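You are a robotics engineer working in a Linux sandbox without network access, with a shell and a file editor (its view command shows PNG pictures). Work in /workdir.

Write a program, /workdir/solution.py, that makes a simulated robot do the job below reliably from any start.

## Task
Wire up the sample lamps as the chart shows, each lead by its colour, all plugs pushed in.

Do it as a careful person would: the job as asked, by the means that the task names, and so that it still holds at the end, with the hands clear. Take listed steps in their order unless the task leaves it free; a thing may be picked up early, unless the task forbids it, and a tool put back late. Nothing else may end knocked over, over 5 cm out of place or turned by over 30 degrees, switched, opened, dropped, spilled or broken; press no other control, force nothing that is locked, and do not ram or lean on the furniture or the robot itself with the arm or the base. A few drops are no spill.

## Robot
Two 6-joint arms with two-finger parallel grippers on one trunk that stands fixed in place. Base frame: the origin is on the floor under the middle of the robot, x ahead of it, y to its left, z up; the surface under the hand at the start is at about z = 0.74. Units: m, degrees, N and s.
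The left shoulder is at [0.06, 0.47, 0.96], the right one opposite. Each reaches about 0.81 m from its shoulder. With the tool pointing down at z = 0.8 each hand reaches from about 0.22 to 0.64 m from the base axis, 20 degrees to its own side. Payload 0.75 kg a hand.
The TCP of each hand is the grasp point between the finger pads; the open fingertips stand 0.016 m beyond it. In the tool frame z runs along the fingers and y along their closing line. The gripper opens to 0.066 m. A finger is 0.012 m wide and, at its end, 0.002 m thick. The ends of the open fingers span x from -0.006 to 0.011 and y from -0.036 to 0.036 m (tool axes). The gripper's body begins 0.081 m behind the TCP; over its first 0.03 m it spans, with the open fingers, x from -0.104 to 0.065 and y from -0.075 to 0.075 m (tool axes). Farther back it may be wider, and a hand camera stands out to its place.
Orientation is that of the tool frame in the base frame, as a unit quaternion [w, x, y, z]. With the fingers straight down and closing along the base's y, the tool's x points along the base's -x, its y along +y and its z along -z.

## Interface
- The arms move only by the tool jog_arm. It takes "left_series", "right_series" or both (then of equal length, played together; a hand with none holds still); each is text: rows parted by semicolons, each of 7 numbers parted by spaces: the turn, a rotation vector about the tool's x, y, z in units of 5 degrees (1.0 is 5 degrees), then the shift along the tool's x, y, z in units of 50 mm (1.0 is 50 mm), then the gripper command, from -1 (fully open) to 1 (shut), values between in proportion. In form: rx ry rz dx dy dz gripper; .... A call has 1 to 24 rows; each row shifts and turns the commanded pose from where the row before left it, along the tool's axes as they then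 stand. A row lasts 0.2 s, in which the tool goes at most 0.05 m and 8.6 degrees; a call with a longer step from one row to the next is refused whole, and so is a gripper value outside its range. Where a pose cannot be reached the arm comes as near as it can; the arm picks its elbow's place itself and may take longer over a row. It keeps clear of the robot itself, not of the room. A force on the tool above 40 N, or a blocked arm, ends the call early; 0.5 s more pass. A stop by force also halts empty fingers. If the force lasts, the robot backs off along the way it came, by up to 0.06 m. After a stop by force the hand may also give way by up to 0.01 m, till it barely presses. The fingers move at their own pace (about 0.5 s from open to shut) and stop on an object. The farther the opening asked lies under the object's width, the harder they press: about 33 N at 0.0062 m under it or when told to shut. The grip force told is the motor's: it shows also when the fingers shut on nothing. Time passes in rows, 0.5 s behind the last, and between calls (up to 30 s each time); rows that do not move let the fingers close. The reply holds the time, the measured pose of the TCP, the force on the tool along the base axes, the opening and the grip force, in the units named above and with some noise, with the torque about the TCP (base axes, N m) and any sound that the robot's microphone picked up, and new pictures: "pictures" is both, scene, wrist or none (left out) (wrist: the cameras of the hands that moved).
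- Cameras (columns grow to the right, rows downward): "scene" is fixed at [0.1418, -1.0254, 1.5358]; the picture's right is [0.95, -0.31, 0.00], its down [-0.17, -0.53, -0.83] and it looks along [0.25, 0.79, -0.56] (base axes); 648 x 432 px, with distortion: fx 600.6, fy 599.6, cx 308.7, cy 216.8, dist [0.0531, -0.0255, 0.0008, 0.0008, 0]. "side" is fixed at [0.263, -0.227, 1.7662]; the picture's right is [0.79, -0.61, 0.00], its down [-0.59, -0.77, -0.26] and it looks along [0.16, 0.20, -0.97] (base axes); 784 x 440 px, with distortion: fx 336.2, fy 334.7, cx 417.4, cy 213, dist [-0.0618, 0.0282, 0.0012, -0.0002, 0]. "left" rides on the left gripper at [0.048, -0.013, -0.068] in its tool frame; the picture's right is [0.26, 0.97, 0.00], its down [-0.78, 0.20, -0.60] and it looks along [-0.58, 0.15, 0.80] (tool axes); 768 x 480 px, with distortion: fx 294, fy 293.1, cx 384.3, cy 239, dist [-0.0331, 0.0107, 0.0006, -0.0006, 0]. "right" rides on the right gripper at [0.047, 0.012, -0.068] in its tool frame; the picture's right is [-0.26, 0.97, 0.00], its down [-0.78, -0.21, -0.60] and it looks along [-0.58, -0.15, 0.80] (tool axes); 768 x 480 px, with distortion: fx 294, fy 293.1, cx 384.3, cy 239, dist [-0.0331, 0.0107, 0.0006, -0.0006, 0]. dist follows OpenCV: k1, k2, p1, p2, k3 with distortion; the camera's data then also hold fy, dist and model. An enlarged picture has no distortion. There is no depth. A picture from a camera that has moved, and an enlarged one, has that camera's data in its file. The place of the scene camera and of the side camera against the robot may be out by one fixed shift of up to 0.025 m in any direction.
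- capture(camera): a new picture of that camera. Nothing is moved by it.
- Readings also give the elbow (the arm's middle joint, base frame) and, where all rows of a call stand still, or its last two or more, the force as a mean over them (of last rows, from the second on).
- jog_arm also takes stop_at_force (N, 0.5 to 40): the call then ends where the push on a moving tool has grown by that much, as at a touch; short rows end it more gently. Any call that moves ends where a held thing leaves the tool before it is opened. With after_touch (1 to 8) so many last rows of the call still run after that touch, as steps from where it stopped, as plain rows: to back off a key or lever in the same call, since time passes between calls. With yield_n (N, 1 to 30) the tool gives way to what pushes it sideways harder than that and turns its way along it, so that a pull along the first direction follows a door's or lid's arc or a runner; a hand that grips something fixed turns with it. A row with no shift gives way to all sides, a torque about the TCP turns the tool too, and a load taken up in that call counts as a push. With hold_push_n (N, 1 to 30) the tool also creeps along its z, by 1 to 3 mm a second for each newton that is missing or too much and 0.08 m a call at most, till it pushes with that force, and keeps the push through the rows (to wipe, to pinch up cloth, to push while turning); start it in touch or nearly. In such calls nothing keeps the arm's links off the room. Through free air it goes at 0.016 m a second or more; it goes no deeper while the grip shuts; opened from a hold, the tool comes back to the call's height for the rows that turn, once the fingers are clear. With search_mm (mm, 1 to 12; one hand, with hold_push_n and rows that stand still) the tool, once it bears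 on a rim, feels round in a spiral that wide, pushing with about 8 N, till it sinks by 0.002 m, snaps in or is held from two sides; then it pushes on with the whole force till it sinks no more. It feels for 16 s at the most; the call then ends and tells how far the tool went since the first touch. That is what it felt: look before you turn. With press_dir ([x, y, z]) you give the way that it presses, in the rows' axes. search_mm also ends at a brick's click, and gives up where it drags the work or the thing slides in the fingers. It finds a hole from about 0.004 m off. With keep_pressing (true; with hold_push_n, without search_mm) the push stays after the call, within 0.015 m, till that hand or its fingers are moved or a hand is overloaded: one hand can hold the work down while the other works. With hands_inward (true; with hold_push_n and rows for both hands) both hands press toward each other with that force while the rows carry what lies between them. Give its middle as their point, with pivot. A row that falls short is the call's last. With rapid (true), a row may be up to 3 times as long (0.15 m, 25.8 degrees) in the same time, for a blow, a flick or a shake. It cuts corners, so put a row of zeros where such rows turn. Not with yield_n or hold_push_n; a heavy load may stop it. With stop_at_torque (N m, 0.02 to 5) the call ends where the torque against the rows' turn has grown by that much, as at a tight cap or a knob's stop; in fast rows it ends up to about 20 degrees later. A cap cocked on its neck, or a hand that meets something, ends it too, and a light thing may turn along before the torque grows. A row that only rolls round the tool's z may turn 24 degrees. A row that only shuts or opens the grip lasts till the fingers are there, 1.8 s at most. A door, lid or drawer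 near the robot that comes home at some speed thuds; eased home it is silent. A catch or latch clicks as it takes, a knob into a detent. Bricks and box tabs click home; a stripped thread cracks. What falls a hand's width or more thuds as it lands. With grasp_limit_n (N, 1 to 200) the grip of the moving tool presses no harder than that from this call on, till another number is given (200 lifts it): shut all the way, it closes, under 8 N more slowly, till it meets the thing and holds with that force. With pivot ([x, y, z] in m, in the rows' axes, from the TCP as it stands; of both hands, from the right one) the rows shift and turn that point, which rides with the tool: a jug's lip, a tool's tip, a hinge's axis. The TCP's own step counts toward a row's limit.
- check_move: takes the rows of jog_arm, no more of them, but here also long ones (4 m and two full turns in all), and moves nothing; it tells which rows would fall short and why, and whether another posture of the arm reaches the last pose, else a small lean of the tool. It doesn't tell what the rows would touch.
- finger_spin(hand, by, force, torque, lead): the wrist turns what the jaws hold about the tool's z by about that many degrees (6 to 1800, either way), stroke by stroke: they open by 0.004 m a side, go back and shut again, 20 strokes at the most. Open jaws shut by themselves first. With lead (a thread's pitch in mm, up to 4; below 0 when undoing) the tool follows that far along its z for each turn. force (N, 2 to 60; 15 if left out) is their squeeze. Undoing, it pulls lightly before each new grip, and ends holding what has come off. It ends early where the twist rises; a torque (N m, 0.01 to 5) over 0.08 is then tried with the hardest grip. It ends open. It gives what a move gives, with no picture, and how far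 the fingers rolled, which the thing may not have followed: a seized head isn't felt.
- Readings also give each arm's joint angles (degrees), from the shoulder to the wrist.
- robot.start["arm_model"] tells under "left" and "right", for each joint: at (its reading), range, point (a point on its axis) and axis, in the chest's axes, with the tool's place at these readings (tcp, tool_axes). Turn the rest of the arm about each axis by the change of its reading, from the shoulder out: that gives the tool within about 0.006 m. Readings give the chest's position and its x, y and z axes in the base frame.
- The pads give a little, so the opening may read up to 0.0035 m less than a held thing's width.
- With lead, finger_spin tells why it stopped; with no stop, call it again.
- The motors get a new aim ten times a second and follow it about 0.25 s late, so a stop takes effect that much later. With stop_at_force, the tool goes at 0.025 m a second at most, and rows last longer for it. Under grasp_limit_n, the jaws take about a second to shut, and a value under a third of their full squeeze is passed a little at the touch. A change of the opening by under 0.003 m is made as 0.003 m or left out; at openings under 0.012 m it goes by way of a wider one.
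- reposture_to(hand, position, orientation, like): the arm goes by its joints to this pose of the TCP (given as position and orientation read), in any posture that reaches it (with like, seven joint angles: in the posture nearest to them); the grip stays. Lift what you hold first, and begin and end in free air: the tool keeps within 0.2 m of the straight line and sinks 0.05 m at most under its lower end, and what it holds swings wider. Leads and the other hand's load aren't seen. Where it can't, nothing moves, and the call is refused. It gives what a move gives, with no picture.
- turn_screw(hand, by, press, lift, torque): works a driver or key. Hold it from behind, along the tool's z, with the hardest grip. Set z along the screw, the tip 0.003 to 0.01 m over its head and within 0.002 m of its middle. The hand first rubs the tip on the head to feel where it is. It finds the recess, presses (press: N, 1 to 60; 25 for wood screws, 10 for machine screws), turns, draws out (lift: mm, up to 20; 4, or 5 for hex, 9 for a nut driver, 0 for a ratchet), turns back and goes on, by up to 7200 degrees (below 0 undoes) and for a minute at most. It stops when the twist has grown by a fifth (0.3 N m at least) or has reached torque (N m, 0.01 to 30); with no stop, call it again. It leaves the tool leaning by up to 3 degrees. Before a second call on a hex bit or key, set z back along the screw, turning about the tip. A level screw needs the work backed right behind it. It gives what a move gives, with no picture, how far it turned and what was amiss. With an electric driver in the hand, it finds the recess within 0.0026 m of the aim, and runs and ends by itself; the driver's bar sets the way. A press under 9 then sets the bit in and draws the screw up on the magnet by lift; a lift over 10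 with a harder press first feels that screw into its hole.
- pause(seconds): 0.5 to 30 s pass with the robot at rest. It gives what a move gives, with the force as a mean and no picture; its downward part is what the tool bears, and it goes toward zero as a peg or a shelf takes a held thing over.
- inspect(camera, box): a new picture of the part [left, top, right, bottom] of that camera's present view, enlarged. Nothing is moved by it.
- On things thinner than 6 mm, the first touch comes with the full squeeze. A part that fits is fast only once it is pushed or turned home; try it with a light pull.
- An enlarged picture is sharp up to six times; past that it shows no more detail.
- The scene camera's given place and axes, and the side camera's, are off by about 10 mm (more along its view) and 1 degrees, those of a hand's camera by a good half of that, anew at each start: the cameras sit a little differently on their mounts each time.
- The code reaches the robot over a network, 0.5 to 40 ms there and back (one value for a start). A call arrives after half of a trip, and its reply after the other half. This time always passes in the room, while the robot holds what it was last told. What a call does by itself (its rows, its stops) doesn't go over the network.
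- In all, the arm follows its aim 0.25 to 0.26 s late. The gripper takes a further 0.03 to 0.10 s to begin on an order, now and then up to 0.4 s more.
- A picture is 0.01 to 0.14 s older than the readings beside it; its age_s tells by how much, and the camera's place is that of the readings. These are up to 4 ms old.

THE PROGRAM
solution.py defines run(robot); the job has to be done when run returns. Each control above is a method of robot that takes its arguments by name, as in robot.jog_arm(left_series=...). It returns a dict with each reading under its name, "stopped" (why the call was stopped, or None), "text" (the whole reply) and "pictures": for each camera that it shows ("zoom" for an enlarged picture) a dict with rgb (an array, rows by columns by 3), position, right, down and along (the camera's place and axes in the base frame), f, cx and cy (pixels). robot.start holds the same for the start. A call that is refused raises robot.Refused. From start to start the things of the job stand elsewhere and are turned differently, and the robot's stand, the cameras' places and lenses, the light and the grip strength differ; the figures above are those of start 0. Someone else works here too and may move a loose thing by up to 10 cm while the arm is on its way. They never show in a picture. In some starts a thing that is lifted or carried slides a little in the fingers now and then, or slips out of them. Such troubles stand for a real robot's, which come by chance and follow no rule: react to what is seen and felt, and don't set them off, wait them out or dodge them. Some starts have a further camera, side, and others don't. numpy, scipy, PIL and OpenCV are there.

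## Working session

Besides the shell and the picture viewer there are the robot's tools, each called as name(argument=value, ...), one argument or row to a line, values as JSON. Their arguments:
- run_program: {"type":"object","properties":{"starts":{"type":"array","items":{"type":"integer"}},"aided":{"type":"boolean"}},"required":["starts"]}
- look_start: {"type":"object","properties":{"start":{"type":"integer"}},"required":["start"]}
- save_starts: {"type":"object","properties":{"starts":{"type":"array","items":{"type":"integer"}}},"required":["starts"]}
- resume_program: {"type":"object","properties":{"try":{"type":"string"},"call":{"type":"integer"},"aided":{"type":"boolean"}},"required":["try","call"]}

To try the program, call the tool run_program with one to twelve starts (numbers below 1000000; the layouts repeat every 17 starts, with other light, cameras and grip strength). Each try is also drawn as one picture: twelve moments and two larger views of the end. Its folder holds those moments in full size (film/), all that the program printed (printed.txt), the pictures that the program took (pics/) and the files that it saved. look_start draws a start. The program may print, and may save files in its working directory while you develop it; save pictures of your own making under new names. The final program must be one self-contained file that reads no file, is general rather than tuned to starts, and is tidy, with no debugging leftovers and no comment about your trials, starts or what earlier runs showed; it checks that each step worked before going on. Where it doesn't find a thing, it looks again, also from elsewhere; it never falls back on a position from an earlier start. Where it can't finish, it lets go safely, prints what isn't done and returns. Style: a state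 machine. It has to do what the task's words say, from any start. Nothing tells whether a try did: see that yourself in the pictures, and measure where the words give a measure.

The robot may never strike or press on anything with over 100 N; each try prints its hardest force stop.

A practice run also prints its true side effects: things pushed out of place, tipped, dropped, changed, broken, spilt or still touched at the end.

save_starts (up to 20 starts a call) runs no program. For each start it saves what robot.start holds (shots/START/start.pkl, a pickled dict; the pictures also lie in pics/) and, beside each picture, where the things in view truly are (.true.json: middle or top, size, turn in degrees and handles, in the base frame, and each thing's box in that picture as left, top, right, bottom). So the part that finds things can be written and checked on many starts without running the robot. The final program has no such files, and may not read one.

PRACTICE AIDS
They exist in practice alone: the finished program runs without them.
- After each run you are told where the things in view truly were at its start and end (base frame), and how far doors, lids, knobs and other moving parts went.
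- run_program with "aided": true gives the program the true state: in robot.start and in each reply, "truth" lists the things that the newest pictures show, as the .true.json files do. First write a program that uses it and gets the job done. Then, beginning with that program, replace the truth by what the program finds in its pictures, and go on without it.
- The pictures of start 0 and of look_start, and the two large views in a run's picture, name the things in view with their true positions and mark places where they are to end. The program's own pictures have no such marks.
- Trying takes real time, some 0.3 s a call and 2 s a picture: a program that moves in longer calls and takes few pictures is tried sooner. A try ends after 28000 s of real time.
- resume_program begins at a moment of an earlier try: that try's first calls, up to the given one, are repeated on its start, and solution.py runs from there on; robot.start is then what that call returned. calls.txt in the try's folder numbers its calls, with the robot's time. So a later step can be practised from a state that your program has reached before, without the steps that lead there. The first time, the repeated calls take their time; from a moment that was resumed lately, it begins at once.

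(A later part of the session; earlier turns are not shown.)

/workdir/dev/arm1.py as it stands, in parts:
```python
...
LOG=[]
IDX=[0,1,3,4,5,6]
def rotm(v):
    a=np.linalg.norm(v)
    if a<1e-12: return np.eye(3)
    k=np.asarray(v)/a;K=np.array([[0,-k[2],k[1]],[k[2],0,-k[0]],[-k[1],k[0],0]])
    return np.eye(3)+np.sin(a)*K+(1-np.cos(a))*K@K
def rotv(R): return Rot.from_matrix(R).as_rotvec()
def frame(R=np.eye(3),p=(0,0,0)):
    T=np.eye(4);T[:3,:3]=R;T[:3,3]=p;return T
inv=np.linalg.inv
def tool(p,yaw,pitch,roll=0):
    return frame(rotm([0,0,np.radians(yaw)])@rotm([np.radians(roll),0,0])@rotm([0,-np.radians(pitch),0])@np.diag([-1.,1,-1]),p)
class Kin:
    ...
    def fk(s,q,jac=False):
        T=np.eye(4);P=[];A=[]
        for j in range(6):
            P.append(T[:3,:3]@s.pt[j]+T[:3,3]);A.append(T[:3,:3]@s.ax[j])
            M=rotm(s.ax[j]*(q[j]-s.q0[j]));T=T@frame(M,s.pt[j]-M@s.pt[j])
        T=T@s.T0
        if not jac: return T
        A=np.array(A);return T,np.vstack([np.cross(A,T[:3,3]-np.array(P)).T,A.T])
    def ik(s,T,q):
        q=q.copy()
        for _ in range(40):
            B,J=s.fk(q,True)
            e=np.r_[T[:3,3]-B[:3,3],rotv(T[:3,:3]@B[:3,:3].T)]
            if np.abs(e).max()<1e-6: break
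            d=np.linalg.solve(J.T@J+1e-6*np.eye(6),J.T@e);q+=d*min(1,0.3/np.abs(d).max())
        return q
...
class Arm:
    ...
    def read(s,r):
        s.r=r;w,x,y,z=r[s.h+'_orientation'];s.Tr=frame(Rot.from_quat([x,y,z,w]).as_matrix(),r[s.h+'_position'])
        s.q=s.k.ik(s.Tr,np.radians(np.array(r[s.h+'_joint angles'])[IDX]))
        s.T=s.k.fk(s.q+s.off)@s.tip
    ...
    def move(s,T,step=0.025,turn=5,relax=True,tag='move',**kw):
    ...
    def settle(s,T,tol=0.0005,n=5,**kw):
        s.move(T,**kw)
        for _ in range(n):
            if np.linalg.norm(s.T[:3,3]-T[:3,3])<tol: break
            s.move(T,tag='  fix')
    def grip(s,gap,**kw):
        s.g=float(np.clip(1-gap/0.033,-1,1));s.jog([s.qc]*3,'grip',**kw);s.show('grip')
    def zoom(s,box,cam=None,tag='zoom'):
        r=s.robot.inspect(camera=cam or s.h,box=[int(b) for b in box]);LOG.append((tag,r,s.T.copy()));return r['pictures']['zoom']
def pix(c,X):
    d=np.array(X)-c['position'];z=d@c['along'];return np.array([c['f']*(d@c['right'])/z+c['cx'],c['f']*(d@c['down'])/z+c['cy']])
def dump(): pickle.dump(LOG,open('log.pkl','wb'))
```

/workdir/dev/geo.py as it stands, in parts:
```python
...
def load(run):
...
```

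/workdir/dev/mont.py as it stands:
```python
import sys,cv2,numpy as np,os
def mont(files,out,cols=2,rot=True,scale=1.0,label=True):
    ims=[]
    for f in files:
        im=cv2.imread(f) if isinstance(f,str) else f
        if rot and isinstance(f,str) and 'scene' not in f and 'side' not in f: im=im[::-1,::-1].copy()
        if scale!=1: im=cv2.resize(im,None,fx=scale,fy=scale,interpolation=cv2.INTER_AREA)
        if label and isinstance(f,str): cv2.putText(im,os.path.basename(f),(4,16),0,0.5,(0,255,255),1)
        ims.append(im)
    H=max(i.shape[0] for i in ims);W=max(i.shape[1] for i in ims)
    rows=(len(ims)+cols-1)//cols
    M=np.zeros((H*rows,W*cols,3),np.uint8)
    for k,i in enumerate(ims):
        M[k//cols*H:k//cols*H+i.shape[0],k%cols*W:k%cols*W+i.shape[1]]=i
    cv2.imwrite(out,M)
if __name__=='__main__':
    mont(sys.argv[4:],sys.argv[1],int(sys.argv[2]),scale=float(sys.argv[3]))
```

View /workdir/v/a.png

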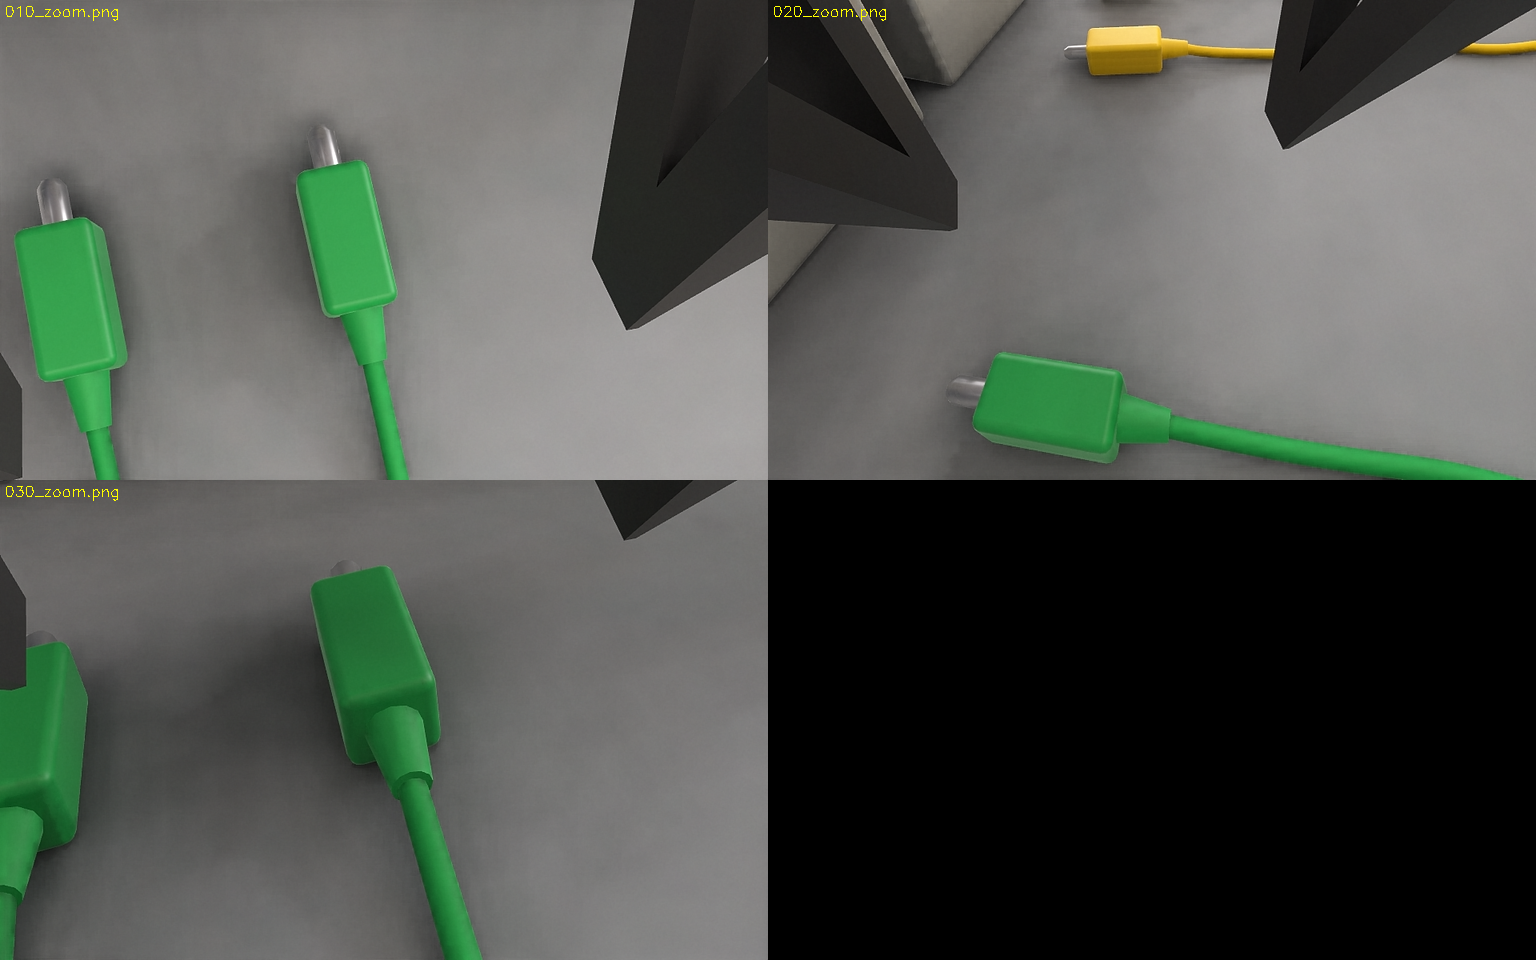

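```bash
cd /workdir && cat > dev/vis1.py <<'EOF'
class View:
    def __init__(s,pic,T):
        s.rgb=pic['rgb'];s.T=T;s.f=pic['f'];s.fy=pic.get('fy',pic['f']);s.c=np.array([pic['cx'],pic['cy']]);s.dist=pic.get('dist',np.zeros(5))
    def project(s,X):
        c=(X-s.T[:3,3])@s.T[:3,:3];z=np.maximum(c[...,2],1e-3);x=c[...,0]/z;y=c[...,1]/z
        k1,k2,p1,p2,_=s.dist;r=x*x+y*y;g=1+k1*r+k2*r*r
        return np.stack([s.f*(x*g+2*p1*x*y+p2*(r+2*x*x)),s.fy*(y*g+p1*(r+2*y*y)+2*p2*x*y)],-1)+s.c
def sample(im,uv,border=0):
    uv=uv.astype(np.float32);return cv2.remap(im,uv[...,0],uv[...,1],cv2.INTER_LINEAR,borderValue=border)
def campose(p): return frame(Rot.from_matrix(np.array([p['right'],p['down'],p['along']]).T).as_matrix(),p['position'])
def app(T,X): return X@T[:3,:3].T+T[:3,3]
def _body(r=0.0015):
    d=np.array([(a,b,c) for a in range(4) for b in range(4) for c in range(4) if max(a,b,c)==3],float);d/=np.linalg.norm(d,axis=1)[:,None]
    return np.vstack([(np.array([0.014,0.007,0.007])-r+r*d)*[a,b,c] for a in (1,-1) for b in (1,-1) for c in (1,-1)])
def _ring(x,r):
    a=np.linspace(0,2*np.pi,24,endpoint=False);return np.c_[np.full(24,x),r*np.cos(a),r*np.sin(a)]
BODY=_body();BOOT=np.vstack([_ring(-0.014,0.0042),_ring(-0.025,0.0029)]);CORD=np.vstack([_ring(-0.0249,0.0026),_ring(-0.04,0.004)])
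def outline(view,T,step=0.0008):
    parts=[BODY,BOOT,CORD];uv=[view.project(app(T,P)).astype(np.float32) for P in parts]
    idx=[cv2.convexHull(u,returnPoints=False).ravel() for u in uv];hull=[u[i] for u,i in zip(uv,idx)]
    scale=view.f/np.linalg.norm(T[:3,3]-view.T[:3,3]);X=[];N=[]
    for k in (0,1):
        h=np.vstack([hull[k],hull[k][:1]]);P=parts[k][np.r_[idx[k],idx[k][0]]]
        seg=np.diff(h,axis=0);ln=np.linalg.norm(seg,axis=1);cum=np.r_[0,np.cumsum(ln)]
        t=np.arange(0,cum[-1],step*scale);j=np.searchsorted(cum,t,'right')-1;a=((t-cum[j])/ln[j])[:,None]
        p=h[j]+a*seg[j];n=np.c_[seg[j,1],-seg[j,0]]/ln[j,None]
        keep=[all(cv2.pointPolygonTest(hull[m],(float(u),float(v)),True)<-0.0006*scale for m in range(3) if m!=k) for u,v in p]
        X.append((P[j]+a*(P[j+1]-P[j]))[keep]);N.append(n[keep])
    return np.vstack(X),np.vstack(N),scale
def twist(x): return frame(rotm(x[3:]),x[:3])
def fit_plug(view,T0,sig,member,reach=(0.004,0.003,0.002,0.0012,0.0008,0.0006)):
    x=np.zeros(6);im=cv2.GaussianBlur(view.rgb.astype(np.float32),(0,0),0.8)
    for rc in reach:
        X,N,scale=outline(view,T0@twist(x));uv=view.project(app(T0@twist(x),X))
        w=max(2.5,rc*scale);t=np.linspace(-w-2,w+2,int(4*w)+9)
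        pts=uv[:,None]+t[None,:,None]*N[:,None]
        m=sample(member,pts);k=max(1,int(round(1.5/(t[1]-t[0]))))
        c=sample(im,pts)
        g=np.linalg.norm(c[:,2*k:]-c[:,:-2*k],axis=2)*np.clip(m[:,:-2*k]-m[:,2*k:],0,1);tt=t[k:-k]
        j=g.argmax(1);best=g.max(1);ww=np.clip(g-0.6*best[:,None],0,None)*(np.abs(tt-tt[j][:,None])<2.5);d=(ww*tt).sum(1)/(ww.sum(1)+1e-9)
        ok=best>5;tgt=uv+d[:,None]*N
        for _ in range(4):
            res=lambda y:((view.project(app(T0@twist(y),X))-tgt)*N).sum(1)/scale
            r=res(x);J=np.array([(res(x+1e-5*e)-r)/1e-5 for e in np.eye(6)]).T
            W=ok/(1+(r/(0.25*rc))**2)/0.0004**2
            H=J.T@(J*W[:,None])+np.diag(1/sig**2);x=x-np.linalg.solve(H,J.T@(W*r)+x/sig**2)
    return T0@twist(x),np.mean(ok&(np.abs(res(x))<0.0003)),x,tgt[ok],view.project(app(T0@twist(x),X))
def green(rgb):
    c=rgb.astype(np.float32);return np.clip((c[...,1]-np.maximum(c[...,0],c[...,2]))/(c[...,1]+5)/0.3,0,1)
def draw(view,tgt,uv):
    im=view.rgb[...,::-1].copy()
    for p in tgt: cv2.circle(im,(int(round(p[0])),int(round(p[1]))),1,(0,0,255),-1)
    for p in uv: cv2.circle(im,(int(round(p[0])),int(round(p[1]))),0,(255,255,255),-1)
    return im[::-1,::-1]
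EOF
cat > dev/t1.py <<'EOF'
exec(open('dev/arm1.py').read());exec(open('dev/vis1.py').read())
L=pickle.load(open('runs/007_start0/log.pkl','rb'));S=pickle.load(open('shots/0/start.pkl','rb'))
K=Kin(S,'right');HE=inv(K.T0)@campose(S['pictures']['right']);off=np.radians([0.21,-0.2,-0.05,-2.02,-0.08,0.74])
HT=frame(rotm(np.radians([0,0,0.22]))@HE[:3,:3],HE[:3,3]+np.array([-0.41,-6.43,-1.53])/1000);ims=[]
for i,(tag,r,T) in enumerate(L):
    if tag!='zoom': continue
    p=r['pictures']['zoom'];q=K.ik(campose(p)@inv(HE),np.radians(np.array(L[i-1][1]['right_joint angles'])[IDX]))
    v=View(p,K.fk(q+off)@HT);m=green(v.rgb)
    best=max(((sample(m,v.project(app(frame(rotm([0,0,0.12]),[x,y,0.751]),BODY[::20]*0.9))[None]).mean(),x,y) for x in np.arange(0.415,0.445,0.001) for y in np.arange(-0.225,-0.195,0.001)))
    P,qual,x,tgt,uv=fit_plug(v,frame(rotm([0,0,0.12]),[best[1],best[2],0.751]),np.array([0.01,0.01,0.01,0.1,0.1,0.2]),m)
    print(P[:3,3]*1000,np.degrees(rotv(P[:3,:3])),qual);ims.append(draw(v,tgt,uv))
    P,qual,x,tgt,uv=fit_plug(v,frame(rotm([0,0,0.12]),[best[1],best[2],0.751]),np.array([0.01,0.01,0.01,0.001,0.001,0.2]),m)
    print('  ',P[:3,3]*1000,np.degrees(rotv(P[:3,:3])),qual)
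cv2.imwrite('v/a.png',np.hstack([ims[1][240:,100:500],ims[2][60:300,200:600],ims[0][130:370,150:550]]))
EOF
python3 dev/t1.py
```

```text
[ 431.02 -212.4   747.08] [1.52 0.45 6.9 ] 0.9834710743801653
   [ 430.69 -212.29  748.84] [ 0.   -0.    6.93] 0.9586776859504132
[ 431.79 -212.96  747.22] [0.9  0.47 6.79] 0.9872611464968153
   [ 431.56 -212.86  747.86] [0.01 0.   6.84] 0.9556962025316456
[ 432.6  -212.14  748.25] [0.83 0.84 6.84] 1.0
   [ 432.52 -212.15  748.27] [0.01 0.   6.92] 0.9818181818181818
```

View /workdir/v/a.png

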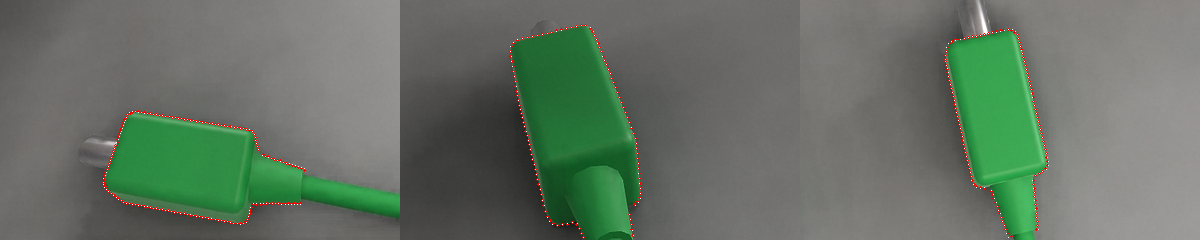

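```bash
cd /workdir && cat > dev/e6.py <<'EOF'
S=pickle.load(open('/workdir/shots/0/start.pkl','rb'))
def setup(robot):
    A=Arm(robot,'right',S,[0.21,-0.2,-0.05,-2.02,-0.08,0.74])
    HE=inv(A.k.T0)@campose(S['pictures']['right'])
    A.HT=inv(A.tip)@frame(rotm(np.radians([0,0,0.22]))@HE[:3,:3],HE[:3,3]+np.array([-0.41,-6.43,-1.53])/1000)
    return A
def inhand(A,G,tag):
    p=A.zoom([294,110,474,222]);v=View(p,A.HT)
    P,qual,x,tgt,uv=fit_plug(v,G,np.array([0.004,0.002,0.004,0.03,0.1,0.03]),green(v.rgb))
    print('inhand',tag,x[:3]*1000,np.degrees(x[3:]),qual);cv2.imwrite(f'fit_{tag}.png',draw(v,tgt,uv));return P
def side(A):
    u=pix(S['pictures']['scene'],A.T[:3,3]);A.zoom([u[0]-54,u[1]-36,u[0]+54,u[1]+36],'scene')
def run(robot):
    L=Arm(robot,'left',S);A=setup(robot)
    L.move(tool([0.3,0.40,1.0],0,20))
    P=frame(rotm([0,0,np.radians(6.9)]),[0.432,-0.2123,0.748])
    G=tool([-0.002,0,-0.003],0,25)
    A.g=0
    A.move(frame(p=[0,0,0.04])@P@G)
    A.move(frame(p=[0,0,0.008])@P@G,step=0.01)
    A.settle(P@G,tol=0.001,step=0.005)
    inhand(A,inv(A.T)@P,'open')
    A.grip(0)
    Gh=inhand(A,inv(A.T)@P,'shut');side(A)
    A.move(frame(p=[0,0,0.05])@P@G,step=0.01)
    Gh=inhand(A,Gh,'lift')
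    So=frame(rotm([0,0,np.radians(-0.3)]),[0.5124,-0.3221,0.7721])
    A.move(So@frame(p=[-0.06,0,0.02])@inv(Gh))
    A.settle(So@frame(p=[-0.033,0,0])@inv(Gh),tol=0.0007)
    Gh=inhand(A,Gh,'front');side(A)
    A.zoom([224,80,544,280])
    print('calls',len(LOG))
    for d in np.arange(-0.029,0.004,0.003):
        A.move(So@frame(p=[d,0,0])@inv(Gh),relax=False,step=0.002,tag=f'push {d:.3f}')
        print('      pin',(inv(So)@A.T@Gh@[0.023,0,0,1])[:3]*1000)
        if A.r['stopped']: break
    inhand(A,Gh,'in');side(A)
    A.grip(0.03)
    inhand(A,Gh,'rel')
    A.move(frame(p=[-0.02,0,0.05])@A.T);side(A)
    A.zoom([224,80,544,280])
    dump()
EOF
cat dev/arm1.py dev/vis1.py dev/e6.py > solution.py
```

```text
(no output)
```

run_program(
  starts=[0],
)

```text
start 0: the program ran to its end; ended at 37 s after 33 calls; force stops 1, the hardest at 40 N; side effects: none; picture: runs/008_start0/film.png
truly, at the start (base frame, m): red lead middle [0.329, 0.059, 0.742]; red plug middle [0.402, 0.14, 0.747], turned -56.0 degrees; red plug middle [0.432, 0.098, 0.747], turned -55.0 degrees; orange lead middle [0.326, 0.353, 0.742]; orange plug middle [0.429, 0.391, 0.747], turned -83.0 degrees; orange plug middle [0.435, 0.34, 0.747], turned -83.0 degrees; blue lead middle [0.294, -0.078, 0.742]; blue plug middle [0.403, -0.062, 0.747], turned -96.0 degrees; blue plug middle [0.397, -0.114, 0.747], turned -96.0 degrees; green lead middle [0.319, -0.197, 0.742]; green plug middle [0.422, -0.158, 0.747], turned -83.0 degrees; green plug middle [0.428, -0.21, 0.747], turned -83.0 degrees; yellow lead middle [0.355, -0.379, 0.742]; yellow plug middle [0.45, -0.323, 0.747], turned -73.0 degrees; yellow plug middle [0.465, -0.373, 0.747], turned -73.0 degrees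; purple lead middle [0.31, 0.011, 0.744]
truly, at the end (base frame, m): red lead middle [0.329, 0.059, 0.742]; red plug middle [0.402, 0.14, 0.747], turned -56.0 degrees; red plug middle [0.432, 0.098, 0.747], turned -55.0 degrees; orange lead middle [0.326, 0.353, 0.742]; orange plug middle [0.429, 0.391, 0.747], turned -83.0 degrees; orange plug middle [0.435, 0.34, 0.747], turned -83.0 degrees; blue lead middle [0.294, -0.078, 0.742]; blue plug middle [0.403, -0.062, 0.747], turned -96.0 degrees; blue plug middle [0.397, -0.114, 0.747], turned -96.0 degrees; green lead middle [0.354, -0.259, 0.743]; green plug middle [0.423, -0.159, 0.747], turned -64.0 degrees; green plug middle [0.48, -0.306, 0.747], turned -96.0 degrees; yellow lead middle [0.355, -0.379, 0.742]; yellow plug middle [0.45, -0.323, 0.747], turned -73.0 degrees; yellow plug middle [0.465, -0.373, 0.747], turned -73.0 degrees; purple lead middle [0.31, 0.011, 0.744]
 [0.11 2.34 0.24] [ 0.33  0.36 -0.16] F [0.8, -0.2, -2.2] 0.0128 33.1  
17.1 move [ 475.49 -321.63  771.31] err [-0.71  0.97 -0.28] [0.24 0.16 0.07] F [-0.5, 0.0, 0.6] 0.0128 33.0  
18.5   fix [ 476.41 -322.24  771.53] err [ 0.22  0.36 -0.06] [0.05 0.06 0.24] F [0.0, 1.2, -2.9] 0.0128 33.0  
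inhand front [ 0.77 -0.02 -0.35] [ 0.46 -0.13  0.63] 0.4675324675324675
calls 16
19.6 push -0.029 [ 479.09 -321.66  771.29] err [-0.32  0.89 -0.66] [0.09 0.   0.33] F [-6.6, -4.9, 5.5] 0.0128 33.1  
      pin [-6.33  1.04 -0.66]
20.6 push -0.026 [ 481.51 -321.92  770.91] err [-0.91  0.65 -1.04] [-0.02 -0.    0.28] F [-8.8, -3.8, 4.2] 0.0128 33.0  
      pin [-3.91  0.78 -1.04]
21.7 push -0.023 [ 484.84 -321.95  771.45] err [-0.57  0.64 -0.5 ] [-0.03 -0.11  0.28] F [-7.0, -4.0, 5.3] 0.0128 33.1  
      pin [-0.58  0.77 -0.45]
22.7 push -0.020 [ 487.94 -321.45  771.27] err [-0.48  1.15 -0.69] [ 0.06 -0.11  0.32] F [-9.0, -4.0, 4.3] 0.0128 33.3  
      pin [ 2.51  1.3  -0.63]
23.9 push -0.017 [ 489.83 -321.47  770.77] err [-1.58  1.14 -1.18] [-0.12  0.09  0.11] F [-10.0, -4.4, 4.0] 0.0128 33.9  
      pin [ 4.41  1.19 -1.22]
25.1 push -0.014 [ 490.01 -321.11  768.89] err [-4.4   1.52 -3.07] [-0.01  0.6   0.14] F [-17.1, -3.8, 7.7] 0.0128 33.8  
      pin [ 4.59  1.57 -3.35]
26.6 push -0.011 [ 490.09 -320.18  766.5 ] err [-7.33  2.46 -5.46] [ 0.48  1.06 -0.17] F [-22.7, -4.1, 10.2] 0.0128 32.8  
      pin [ 4.66  2.35 -5.95]
28.4 push -0.008 [ 490.27 -320.18  765.49] err [-10.14   2.48  -6.47] [-0.29  1.23  0.51] F [-29.1, -6.2, 9.7] 0.0128 33.8  
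      pin [ 4.84  2.67 -7.05]
30.5 push -0.005 [ 491.02 -319.1   763.29] err [-12.39   3.58  -8.67] [0.19 1.83 0.19] F [-32.1, -5.4, 13.5] 0.0128 32.7  
      pin [ 5.58  3.61 -9.53]
33.4 push -0.002 [ 491.57 -319.01  762.15] err [-14.85   3.69  -9.8 ] [-0.11  2.19  0.3 ] F [-0.8, -0.8, 2.4] 0.0128 32.6 stopped in row 10 (right hand): the force on the tool passed its limit at 40 N (the readings are from after the stop); the commanded pose is now the measured one {'stops so far': '1, the hardest at 40 N'}
      pin [  6.11   3.75 -10.84]
inhand in [-0.58  0.   -0.12] [ 1.18 -0.88 -0.34] 0.3924050632911392
34.9 grip [ 491.48 -319.24  762.26] err [0. 0. 0.] [0. 0. 0.] F [-1.23, -1.29, 0.81] 0.0298 0.1  {'stops so far': '1, the hardest at 40 N'}
inhand rel [0. 0. 0.] [0. 0. 0.] 0.0
36.7 move [ 457.41 -313.72  808.84] err [-14.07   5.52  -3.42] [0.67 1.71 0.39] F [2.3, 3.0, -1.4] 0.0298 0.0  {'stops so far': '1, the hardest at 40 N'}
```

```bash
cd /workdir/runs/008_start0/pics && head -16 ../printed.txt; python3 /workdir/dev/mont.py /workdir/v/a.png 3 0.66 *zoom.png; ls; cat ../calls.txt | tr '\n' ';'
```

```text
3.2 move [ 298.69  400.2  1000.78] err [-1.31  0.2   0.78] [-0.66 -0.39 -0.23] F [-4.6, 1.0, -3.5] 0.066 0.1  
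6.3 move [ 430.17 -212.17  782.97] err [ 0.15  0.37 -2.03] [ 0.04  0.42 -0.04] F [1.5, 0.5, -1.6] 0.033 0.0  
8.1 move [ 427.65 -213.33  751.34] err [-2.36 -0.79 -1.66] [ 0.12  0.28 -0.17] F [-2.5, -3.3, -1.6] 0.033 0.1  
9.7 move [ 429.57 -212.46  744.94] err [-0.44  0.08 -0.06] [-0.2   0.05  0.36] F [-2.1, -1.5, -0.8] 0.033 0.0  
inhand open [0.7  0.01 0.09] [-0.13  1.54 -0.2 ] 0.6595744680851063
11.1 grip [ 430.24 -212.32  745.47] err [0. 0. 0.] [0. 0. 0.] F [0.98, 0.81, -0.18] 0.0128 33.2  
inhand shut [ 0.98  0.8  -2.46] [ 1.21 17.11  0.34] 0.358974358974359
13.4 move [ 429.35 -212.81  793.26] err [-0.67 -0.27 -1.74] [-0.04  0.03 -0.2 ] F [0.7, -0.9, -2.7] 0.0128 32.6  
inhand lift [ 0.6   0.16 -0.44] [0.34 1.74 1.4 ] 0.38961038961038963
15.6 move [ 449.31 -320.11  791.83] err [0.11 2.34 0.24] [ 0.33  0.36 -0.16] F [0.8, -0.2, -2.2] 0.0128 33.1  
17.1 move [ 475.49 -321.63  771.31] err [-0.71  0.97 -0.28] [0.24 0.16 0.07] F [-0.5, 0.0, 0.6] 0.0128 33.0  
18.5   fix [ 476.41 -322.24  771.53] err [ 0.22  0.36 -0.06] [0.05 0.06 0.24] F [0.0, 1.2, -2.9] 0.0128 33.0  
inhand front [ 0.77 -0.02 -0.35] [ 0.46 -0.13  0.63] 0.4675324675324675
calls 16
19.6 push -0.029 [ 479.09 -321.66  771.29] err [-0.32  0.89 -0.66] [0.09 0.   0.33] F [-6.6, -4.9, 5.5] 0.0128 33.1  
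      pin [-6.33  1.04 -0.66]
000_left.json
000_left.png
000_right.json
000_right.png
000_scene.json
000_scene.png
000_side.json
000_side.png
006_zoom.json
006_zoom.png
008_zoom.json
008_zoom.png
009_zoom.json
009_zoom.png
012_zoom.json
012_zoom.png
017_zoom.json
017_zoom.png
018_zoom.json
018_zoom.png
019_zoom.json
019_zoom.png
032_zoom.json
032_zoom.png
033_zoom.json
033_zoom.png
035_zoom.json
035_zoom.png
038_zoom.json
038_zoom.png
039_zoom.json
039_zoom.png
1 3.2 s jog_arm;2 6.3 s jog_arm;3 8.1 s jog_arm;4 9.7 s jog_arm;5 9.7 s inspect;6 11.1 s jog_arm;7 11.1 s inspect;8 11.2 s inspect;9 13.4 s jog_arm;10 13.4 s inspect;11 15.6 s jog_arm;12 17.1 s jog_arm;13 18.5 s jog_arm;14 18.5 s inspect;15 18.6 s inspect;16 18.7 s inspect;17 19.6 s jog_arm;18 20.6 s jog_arm;19 21.7 s jog_arm;20 22.7 s jog_arm;21 23.9 s jog_arm;22 25.1 s jog_arm;23 26.6 s jog_arm;24 28.4 s jog_arm;25 30.5 s jog_arm;26 33.4 s jog_arm;27 33.4 s inspect;28 33.5 s inspect;29 34.9 s jog_arm;30 34.9 s inspect;31 36.7 s jog_arm;32 36.7 s inspect;33 36.8 s inspect;
```

View /workdir/v/a.png

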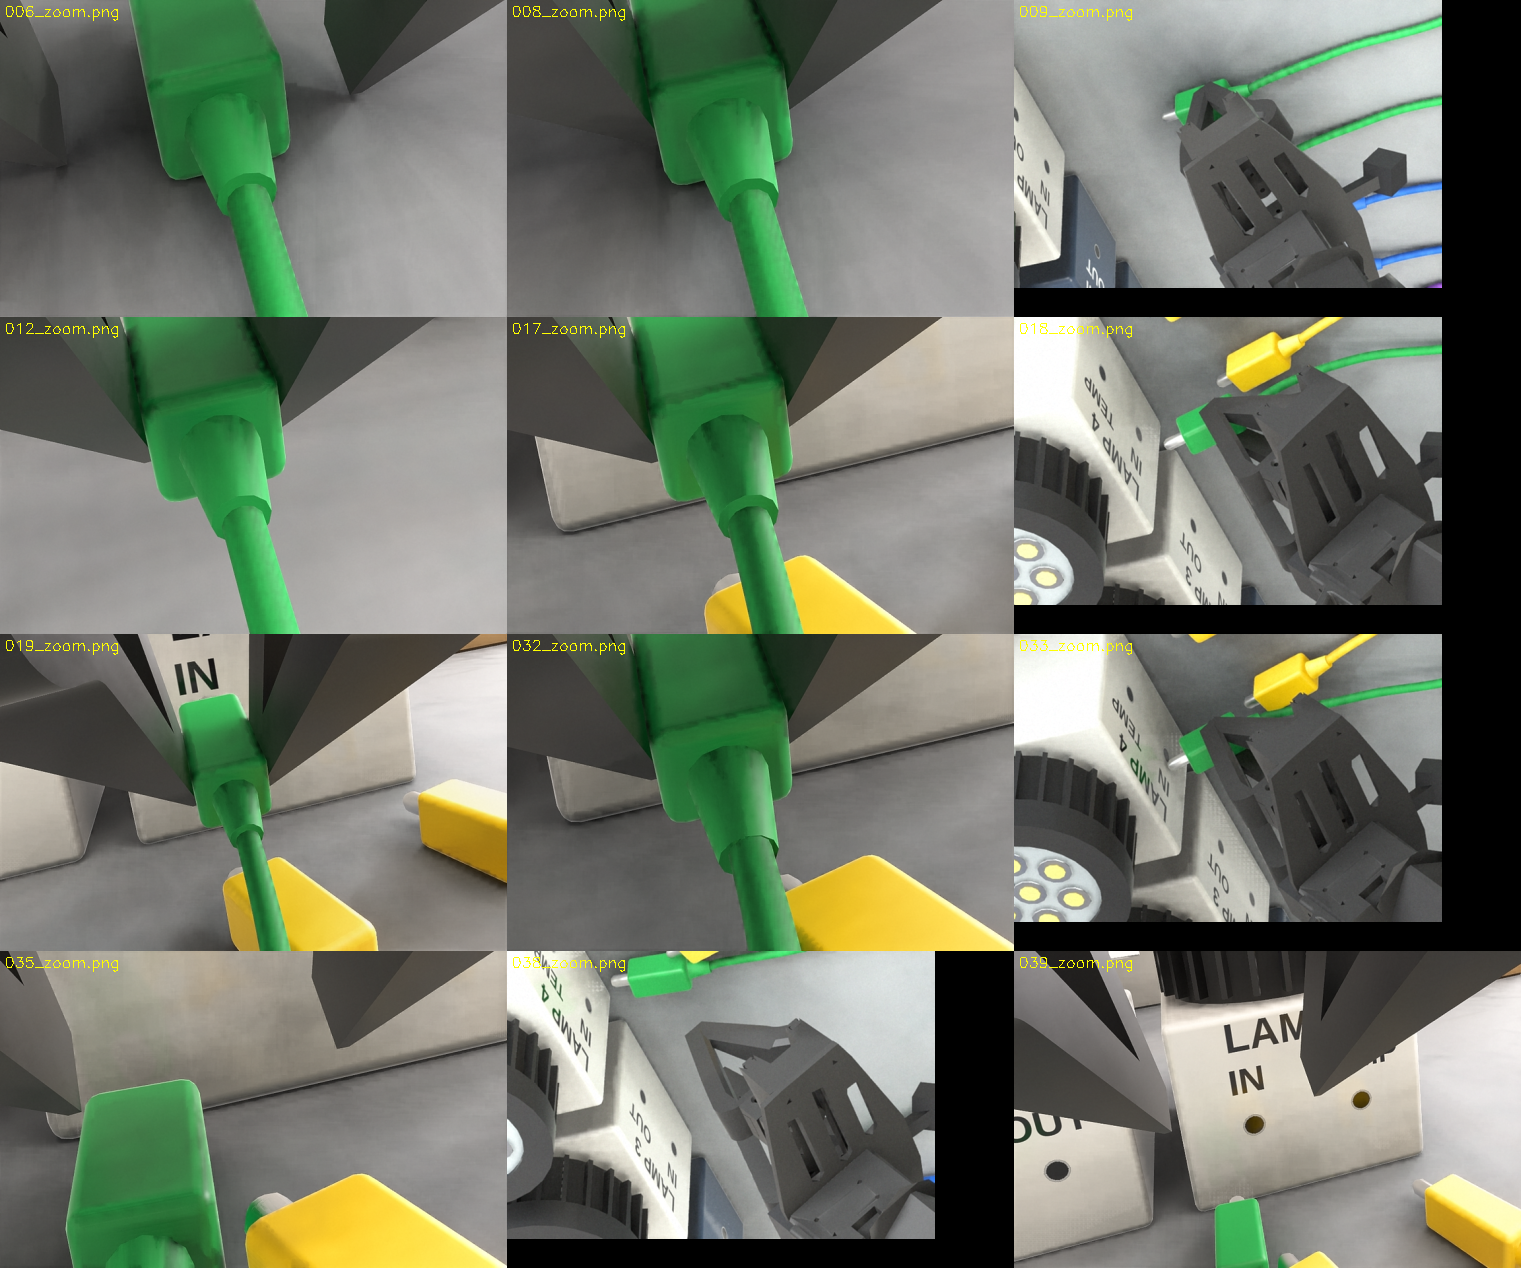

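```bash
cd /workdir && cat > dev/t2.py <<'EOF'
exec(open('dev/arm1.py').read())
O=pickle.load(open('runs/005_start0/out.pkl','rb'));S=pickle.load(open('shots/0/start.pkl','rb'));K=Kin(S,'right')
E=[];Tq=[]
for tag,qc,qr,qi,p,F,T,t in O[:264]:
    _,J=K.fk(qi,True);E.append(np.degrees((qr+qi)/2-qc));Tq.append(J.T@np.r_[F,T])
E=np.array(E);Tq=np.array(Tq)
for j in range(6):
    for blk in range(2):
        k=slice(blk*132+j*22,blk*132+j*22+22)
        c=np.polyfit(E[k,j],Tq[k,j],1);print(j,'kp Nm/deg',c[0].round(3),'Nm/rad',(c[0]*57.3).round(1),'bias deg',(-c[1]/c[0]).round(2),'res',np.std(Tq[k,j]-np.polyval(c,E[k,j])).round(3))
    print('    tau',Tq[j*22:j*22+22,j])
EOF
python3 dev/t2.py
```

```text
0 kp Nm/deg 1.701 Nm/rad 97.5 bias deg 0.07 res 0.39
0 kp Nm/deg 0.48 Nm/rad 27.5 bias deg -0.3 res 0.238
    tau [-0.22 -0.39 -0.61  0.05 -0.25 -0.07  0.54  0.2   0.16  0.15 -0.19  0.1   0.69  0.5   0.44  0.63  0.21 -0.49 -0.81 -1.06 -0.83 -0.58]
1 kp Nm/deg 1.202 Nm/rad 68.9 bias deg 0.04 res 0.64
1 kp Nm/deg 1.283 Nm/rad 73.5 bias deg 0.01 res 0.436
    tau [-0.12 -1.74 -1.08 -0.66 -0.99 -0.76  0.12  0.74 -0.01  1.65  3.14  3.42  2.88  1.57  2.33  1.45  1.7   1.4   0.92 -0.76  1.01 -1.15]
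2 kp Nm/deg 5.489 Nm/rad 314.5 bias deg -0.47 res 1.109
2 kp Nm/deg 5.914 Nm/rad 338.9 bias deg -0.28 res 0.811
    tau [-0.28 -0.79 -0.78 -1.44 -2.16 -1.51  1.67  3.11  3.73  3.78  3.79  3.28  4.06  3.58  3.88  3.32  2.89 -0.45 -2.81 -1.07 -2.02 -2.76]
3 kp Nm/deg 0.396 Nm/rad 22.7 bias deg 0.4 res 0.147
3 kp Nm/deg 0.102 Nm/rad 5.9 bias deg 1.81 res 0.082
    tau [-0.3  -0.33 -0.19 -0.31 -0.05 -0.21  0.26  0.04  0.13 -0.04  0.3  -0.04  0.01 -0.02  0.05 -0.22  0.02 -0.    0.3  -0.05 -0.05 -0.03]
4 kp Nm/deg 1.21 Nm/rad 69.3 bias deg 0.13 res 0.411
4 kp Nm/deg 1.096 Nm/rad 62.8 bias deg -0.05 res 0.244
    tau [ 0.38  0.16 -0.94  0.97  0.31 -0.52  0.62  0.32 -0.32  0.04  0.66  0.07  1.   -0.01 -0.65 -0.43 -0.33 -0.69 -0.8  -1.24  0.05  0.03]
5 kp Nm/deg 0.019 Nm/rad 1.1 bias deg 0.56 res 0.024
5 kp Nm/deg 0.106 Nm/rad 6.1 bias deg -1.15 res 0.04
    tau [ 0.01 -0.01 -0.04 -0.06  0.02  0.01 -0.04  0.01 -0.05 -0.01 -0.02  0.02 -0.02 -0.01 -0.07 -0.04 -0.01 -0.04 -0.    0.01 -0.03 -0.  ]
```

```bash
cd /workdir && cat > dev/t3.py <<'EOF'
exec(open('dev/arm1.py').read());exec(open('dev/vis1.py').read());exec(open('dev/e6.py').read())
L=pickle.load(open('runs/008_start0/log.pkl','rb'))
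class R: start=S
A=setup(R)
P=frame(rotm([0,0,np.radians(6.9)]),[0.432,-0.2123,0.748]);G=inv(L[4][2])@P
v=View(L[15][1]['pictures']['zoom'],A.HT)
Pf,qual,x,tgt,uv=fit_plug(v,G,np.array([0.004,0.002,0.004,0.03,0.1,0.03]),green(v.rgb));print(x[:3]*1000,np.degrees(x[3:]),qual)
im=draw(v,tgt,uv)[60:380,200:480];cv2.imwrite('v/a.png',np.hstack([cv2.resize(im,None,fx=2,fy=2),cv2.resize(cv2.cvtColor((green(v.rgb)*255).astype(np.uint8),8)[::-1,::-1][60:380,200:480],None,fx=2,fy=2)]))
So=frame(rotm([0,0,np.radians(-0.3)]),[0.5124,-0.3221,0.7721])
K=A.k
for i in range(16,26):
    tag,r,T=L[i];A.read(r);_,J=K.fk(A.q,True)
    d=float(tag.split()[1]);
    if i==16: Gh=inv(frame(T[:3,:3],T[:3,3]+np.array([0.32,-0.89,0.66])/1000))@So@frame(p=[d,0,0])
    qd=K.ik(So@frame(p=[d,0,0])@inv(Gh)@inv(A.tip),A.q)-A.off
    print(tag,(inv(So)@T@Pf@[0.023,0,0,1])[:3]*1000,'e',np.degrees(A.q-qd),'tau',J.T@np.r_[r['right_wrist_force'],r['right_ft_torque']])
EOF
python3 dev/t3.py
```

```text
[ 0.61  0.66 -0.1 ] [-0.19  0.59  0.1 ] 0.7052631578947368
push -0.029 [-9.56  0.19 10.21] e [ 0.17  0.14 -0.05  0.06  0.1   0.1 ] tau [-0.91 -0.76  2.24  0.42  0.21 -0.03]
push -0.026 [-7.14 -0.05  9.83] e [0.25 0.18 0.03 0.15 0.27 0.08] tau [-0.37 -0.21  2.87  0.51  0.22 -0.  ]
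push -0.023 [-3.83 -0.06 10.42] e [0.25 0.13 0.03 0.1  0.34 0.11] tau [-0.74 -0.97  1.97  0.39  0.61 -0.01]
push -0.020 [-0.74  0.45 10.24] e [ 0.26  0.18 -0.01 -0.08  0.29  0.31] tau [-0.43 -0.25  2.91  0.48  0.28 -0.03]
push -0.017 [1.19 0.39 9.66] e [ 0.46  0.18 -0.02  0.96  0.38 -0.46] tau [-0.39  0.14  3.49  0.53  0.11 -0.07]
push -0.014 [1.47 0.75 7.56] e [ 0.58  0.17  0.25  1.22  0.08 -0.5 ] tau [ 0.79 -0.5   4.95  0.71 -0.11 -0.02]
push -0.011 [1.62 1.45 4.97] e [ 0.76  0.26  0.49  1.3  -0.16  0.23] tau [ 1.4  -0.6   6.52  1.05 -0.51  0.13]
push -0.008 [1.84 1.88 3.9 ] e [ 1.04  0.22  0.92  1.27  0.1  -0.43] tau [ 1.57  0.84  9.4   1.34 -0.89 -0.02]
push -0.005 [2.69 2.75 1.44] e [ 1.15  0.3   0.95  1.96 -0.37 -0.41] tau [ 2.22 -0.32  9.51  1.44 -0.88  0.1 ]
push -0.002 [3.3  2.94 0.16] e [ 1.36  0.26  1.17  2.73 -0.36 -1.21] tau [-0.06 -0.6   0.13 -0.01 -0.14 -0.06]
```

View /workdir/v/a.png

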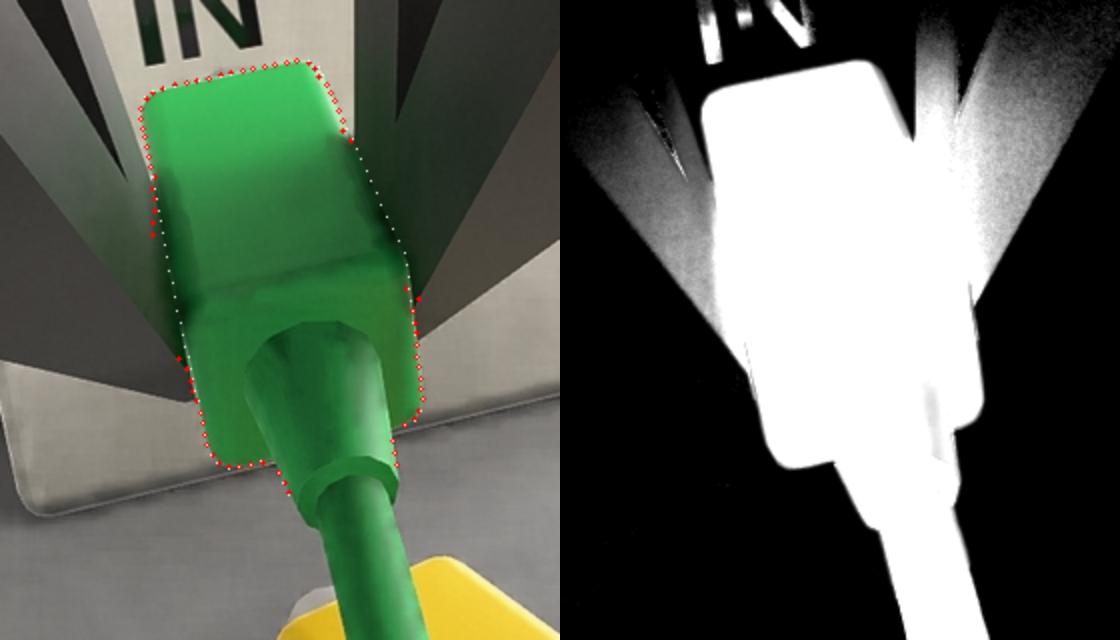

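```bash
cd /workdir && python3 - <<'EOF'
s=open('dev/e6.py').read()
s=s.replace("[294,110,474,222]","[296,130,504,260]")
a=s.index("    inhand(A,inv(A.T)@P,'open')")
s=s[:a]+'''    A.grip(0)
    Gh=inv(A.T)@P
    A.move(frame(p=[0,0,0.05])@P@G,step=0.01)
    So=frame(rotm([0,0,np.radians(-0.3)]),[0.5124,-0.3221,0.7721])
    A.move(So@frame(p=[-0.06,0,0.02])@inv(Gh))
    A.settle(So@frame(p=[-0.033,0,0])@inv(Gh),tol=0.0007)
    Gh=inhand(A,Gh,'front')
    print('calls',len(LOG))
    import io,contextlib
    for oy,oz in [(0,0),(0.0015,0),(-0.0015,0),(0,0.0015),(0,-0.0015),(0.003,0),(-0.003,0),(0,0.003),(0,-0.003)]:
        print('OFFSET',oy,oz)
        with contextlib.redirect_stdout(io.StringIO()):
            A.move(So@frame(p=[-0.036,oy,oz])@inv(Gh),step=0.004)
            A.settle(So@frame(p=[-0.030,oy,oz])@inv(Gh),tol=0.0005,step=0.004)
        for d in np.arange(-0.026,-0.004,0.002):
            with contextlib.redirect_stdout(io.StringIO()):
                A.move(So@frame(p=[d,oy,oz])@inv(Gh),relax=False,step=0.02,tag=f'push {d:.3f}')
            print(f'  cmd {d*1000+23:.0f} pin',(inv(So)@A.T@Gh@[0.023,0,0,1])[:3]*1000,A.r['right_wrist_force'],A.r['stopped'] or '',[l for l in A.r['text'].split('\\n') if 'sound' in l or 'click' in l] or '')
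            if A.r['stopped']: A.qc=A.q.copy();break
        if oy==oz==0: side(A);inhand(A,Gh,'in')
        pin=inv(So)@A.T@Gh
        for d in np.arange(-0.014,-0.04,-0.003):
            with contextlib.redirect_stdout(io.StringIO()):
                A.move(So@frame(p=[d,pin[1,3],pin[2,3]])@inv(Gh),relax=False,step=0.03,tag=f'pull {d:.3f}')
            if oy==oz==0: print(f'  pull {d*1000+23:.0f} pin',(inv(So)@A.T@Gh@[0.023,0,0,1])[:3]*1000,A.r['right_wrist_force'],A.r['stopped'] or '',[l for l in A.r['text'].split('\\n') if 'sound' in l or 'click' in l] or '')
        Gh=inhand(A,Gh,'out')
    dump()
'''
open('dev/e7.py','w').write(s)
EOF
cat dev/arm1.py dev/vis1.py dev/e7.py > solution.py
```

```text
(no output)
```

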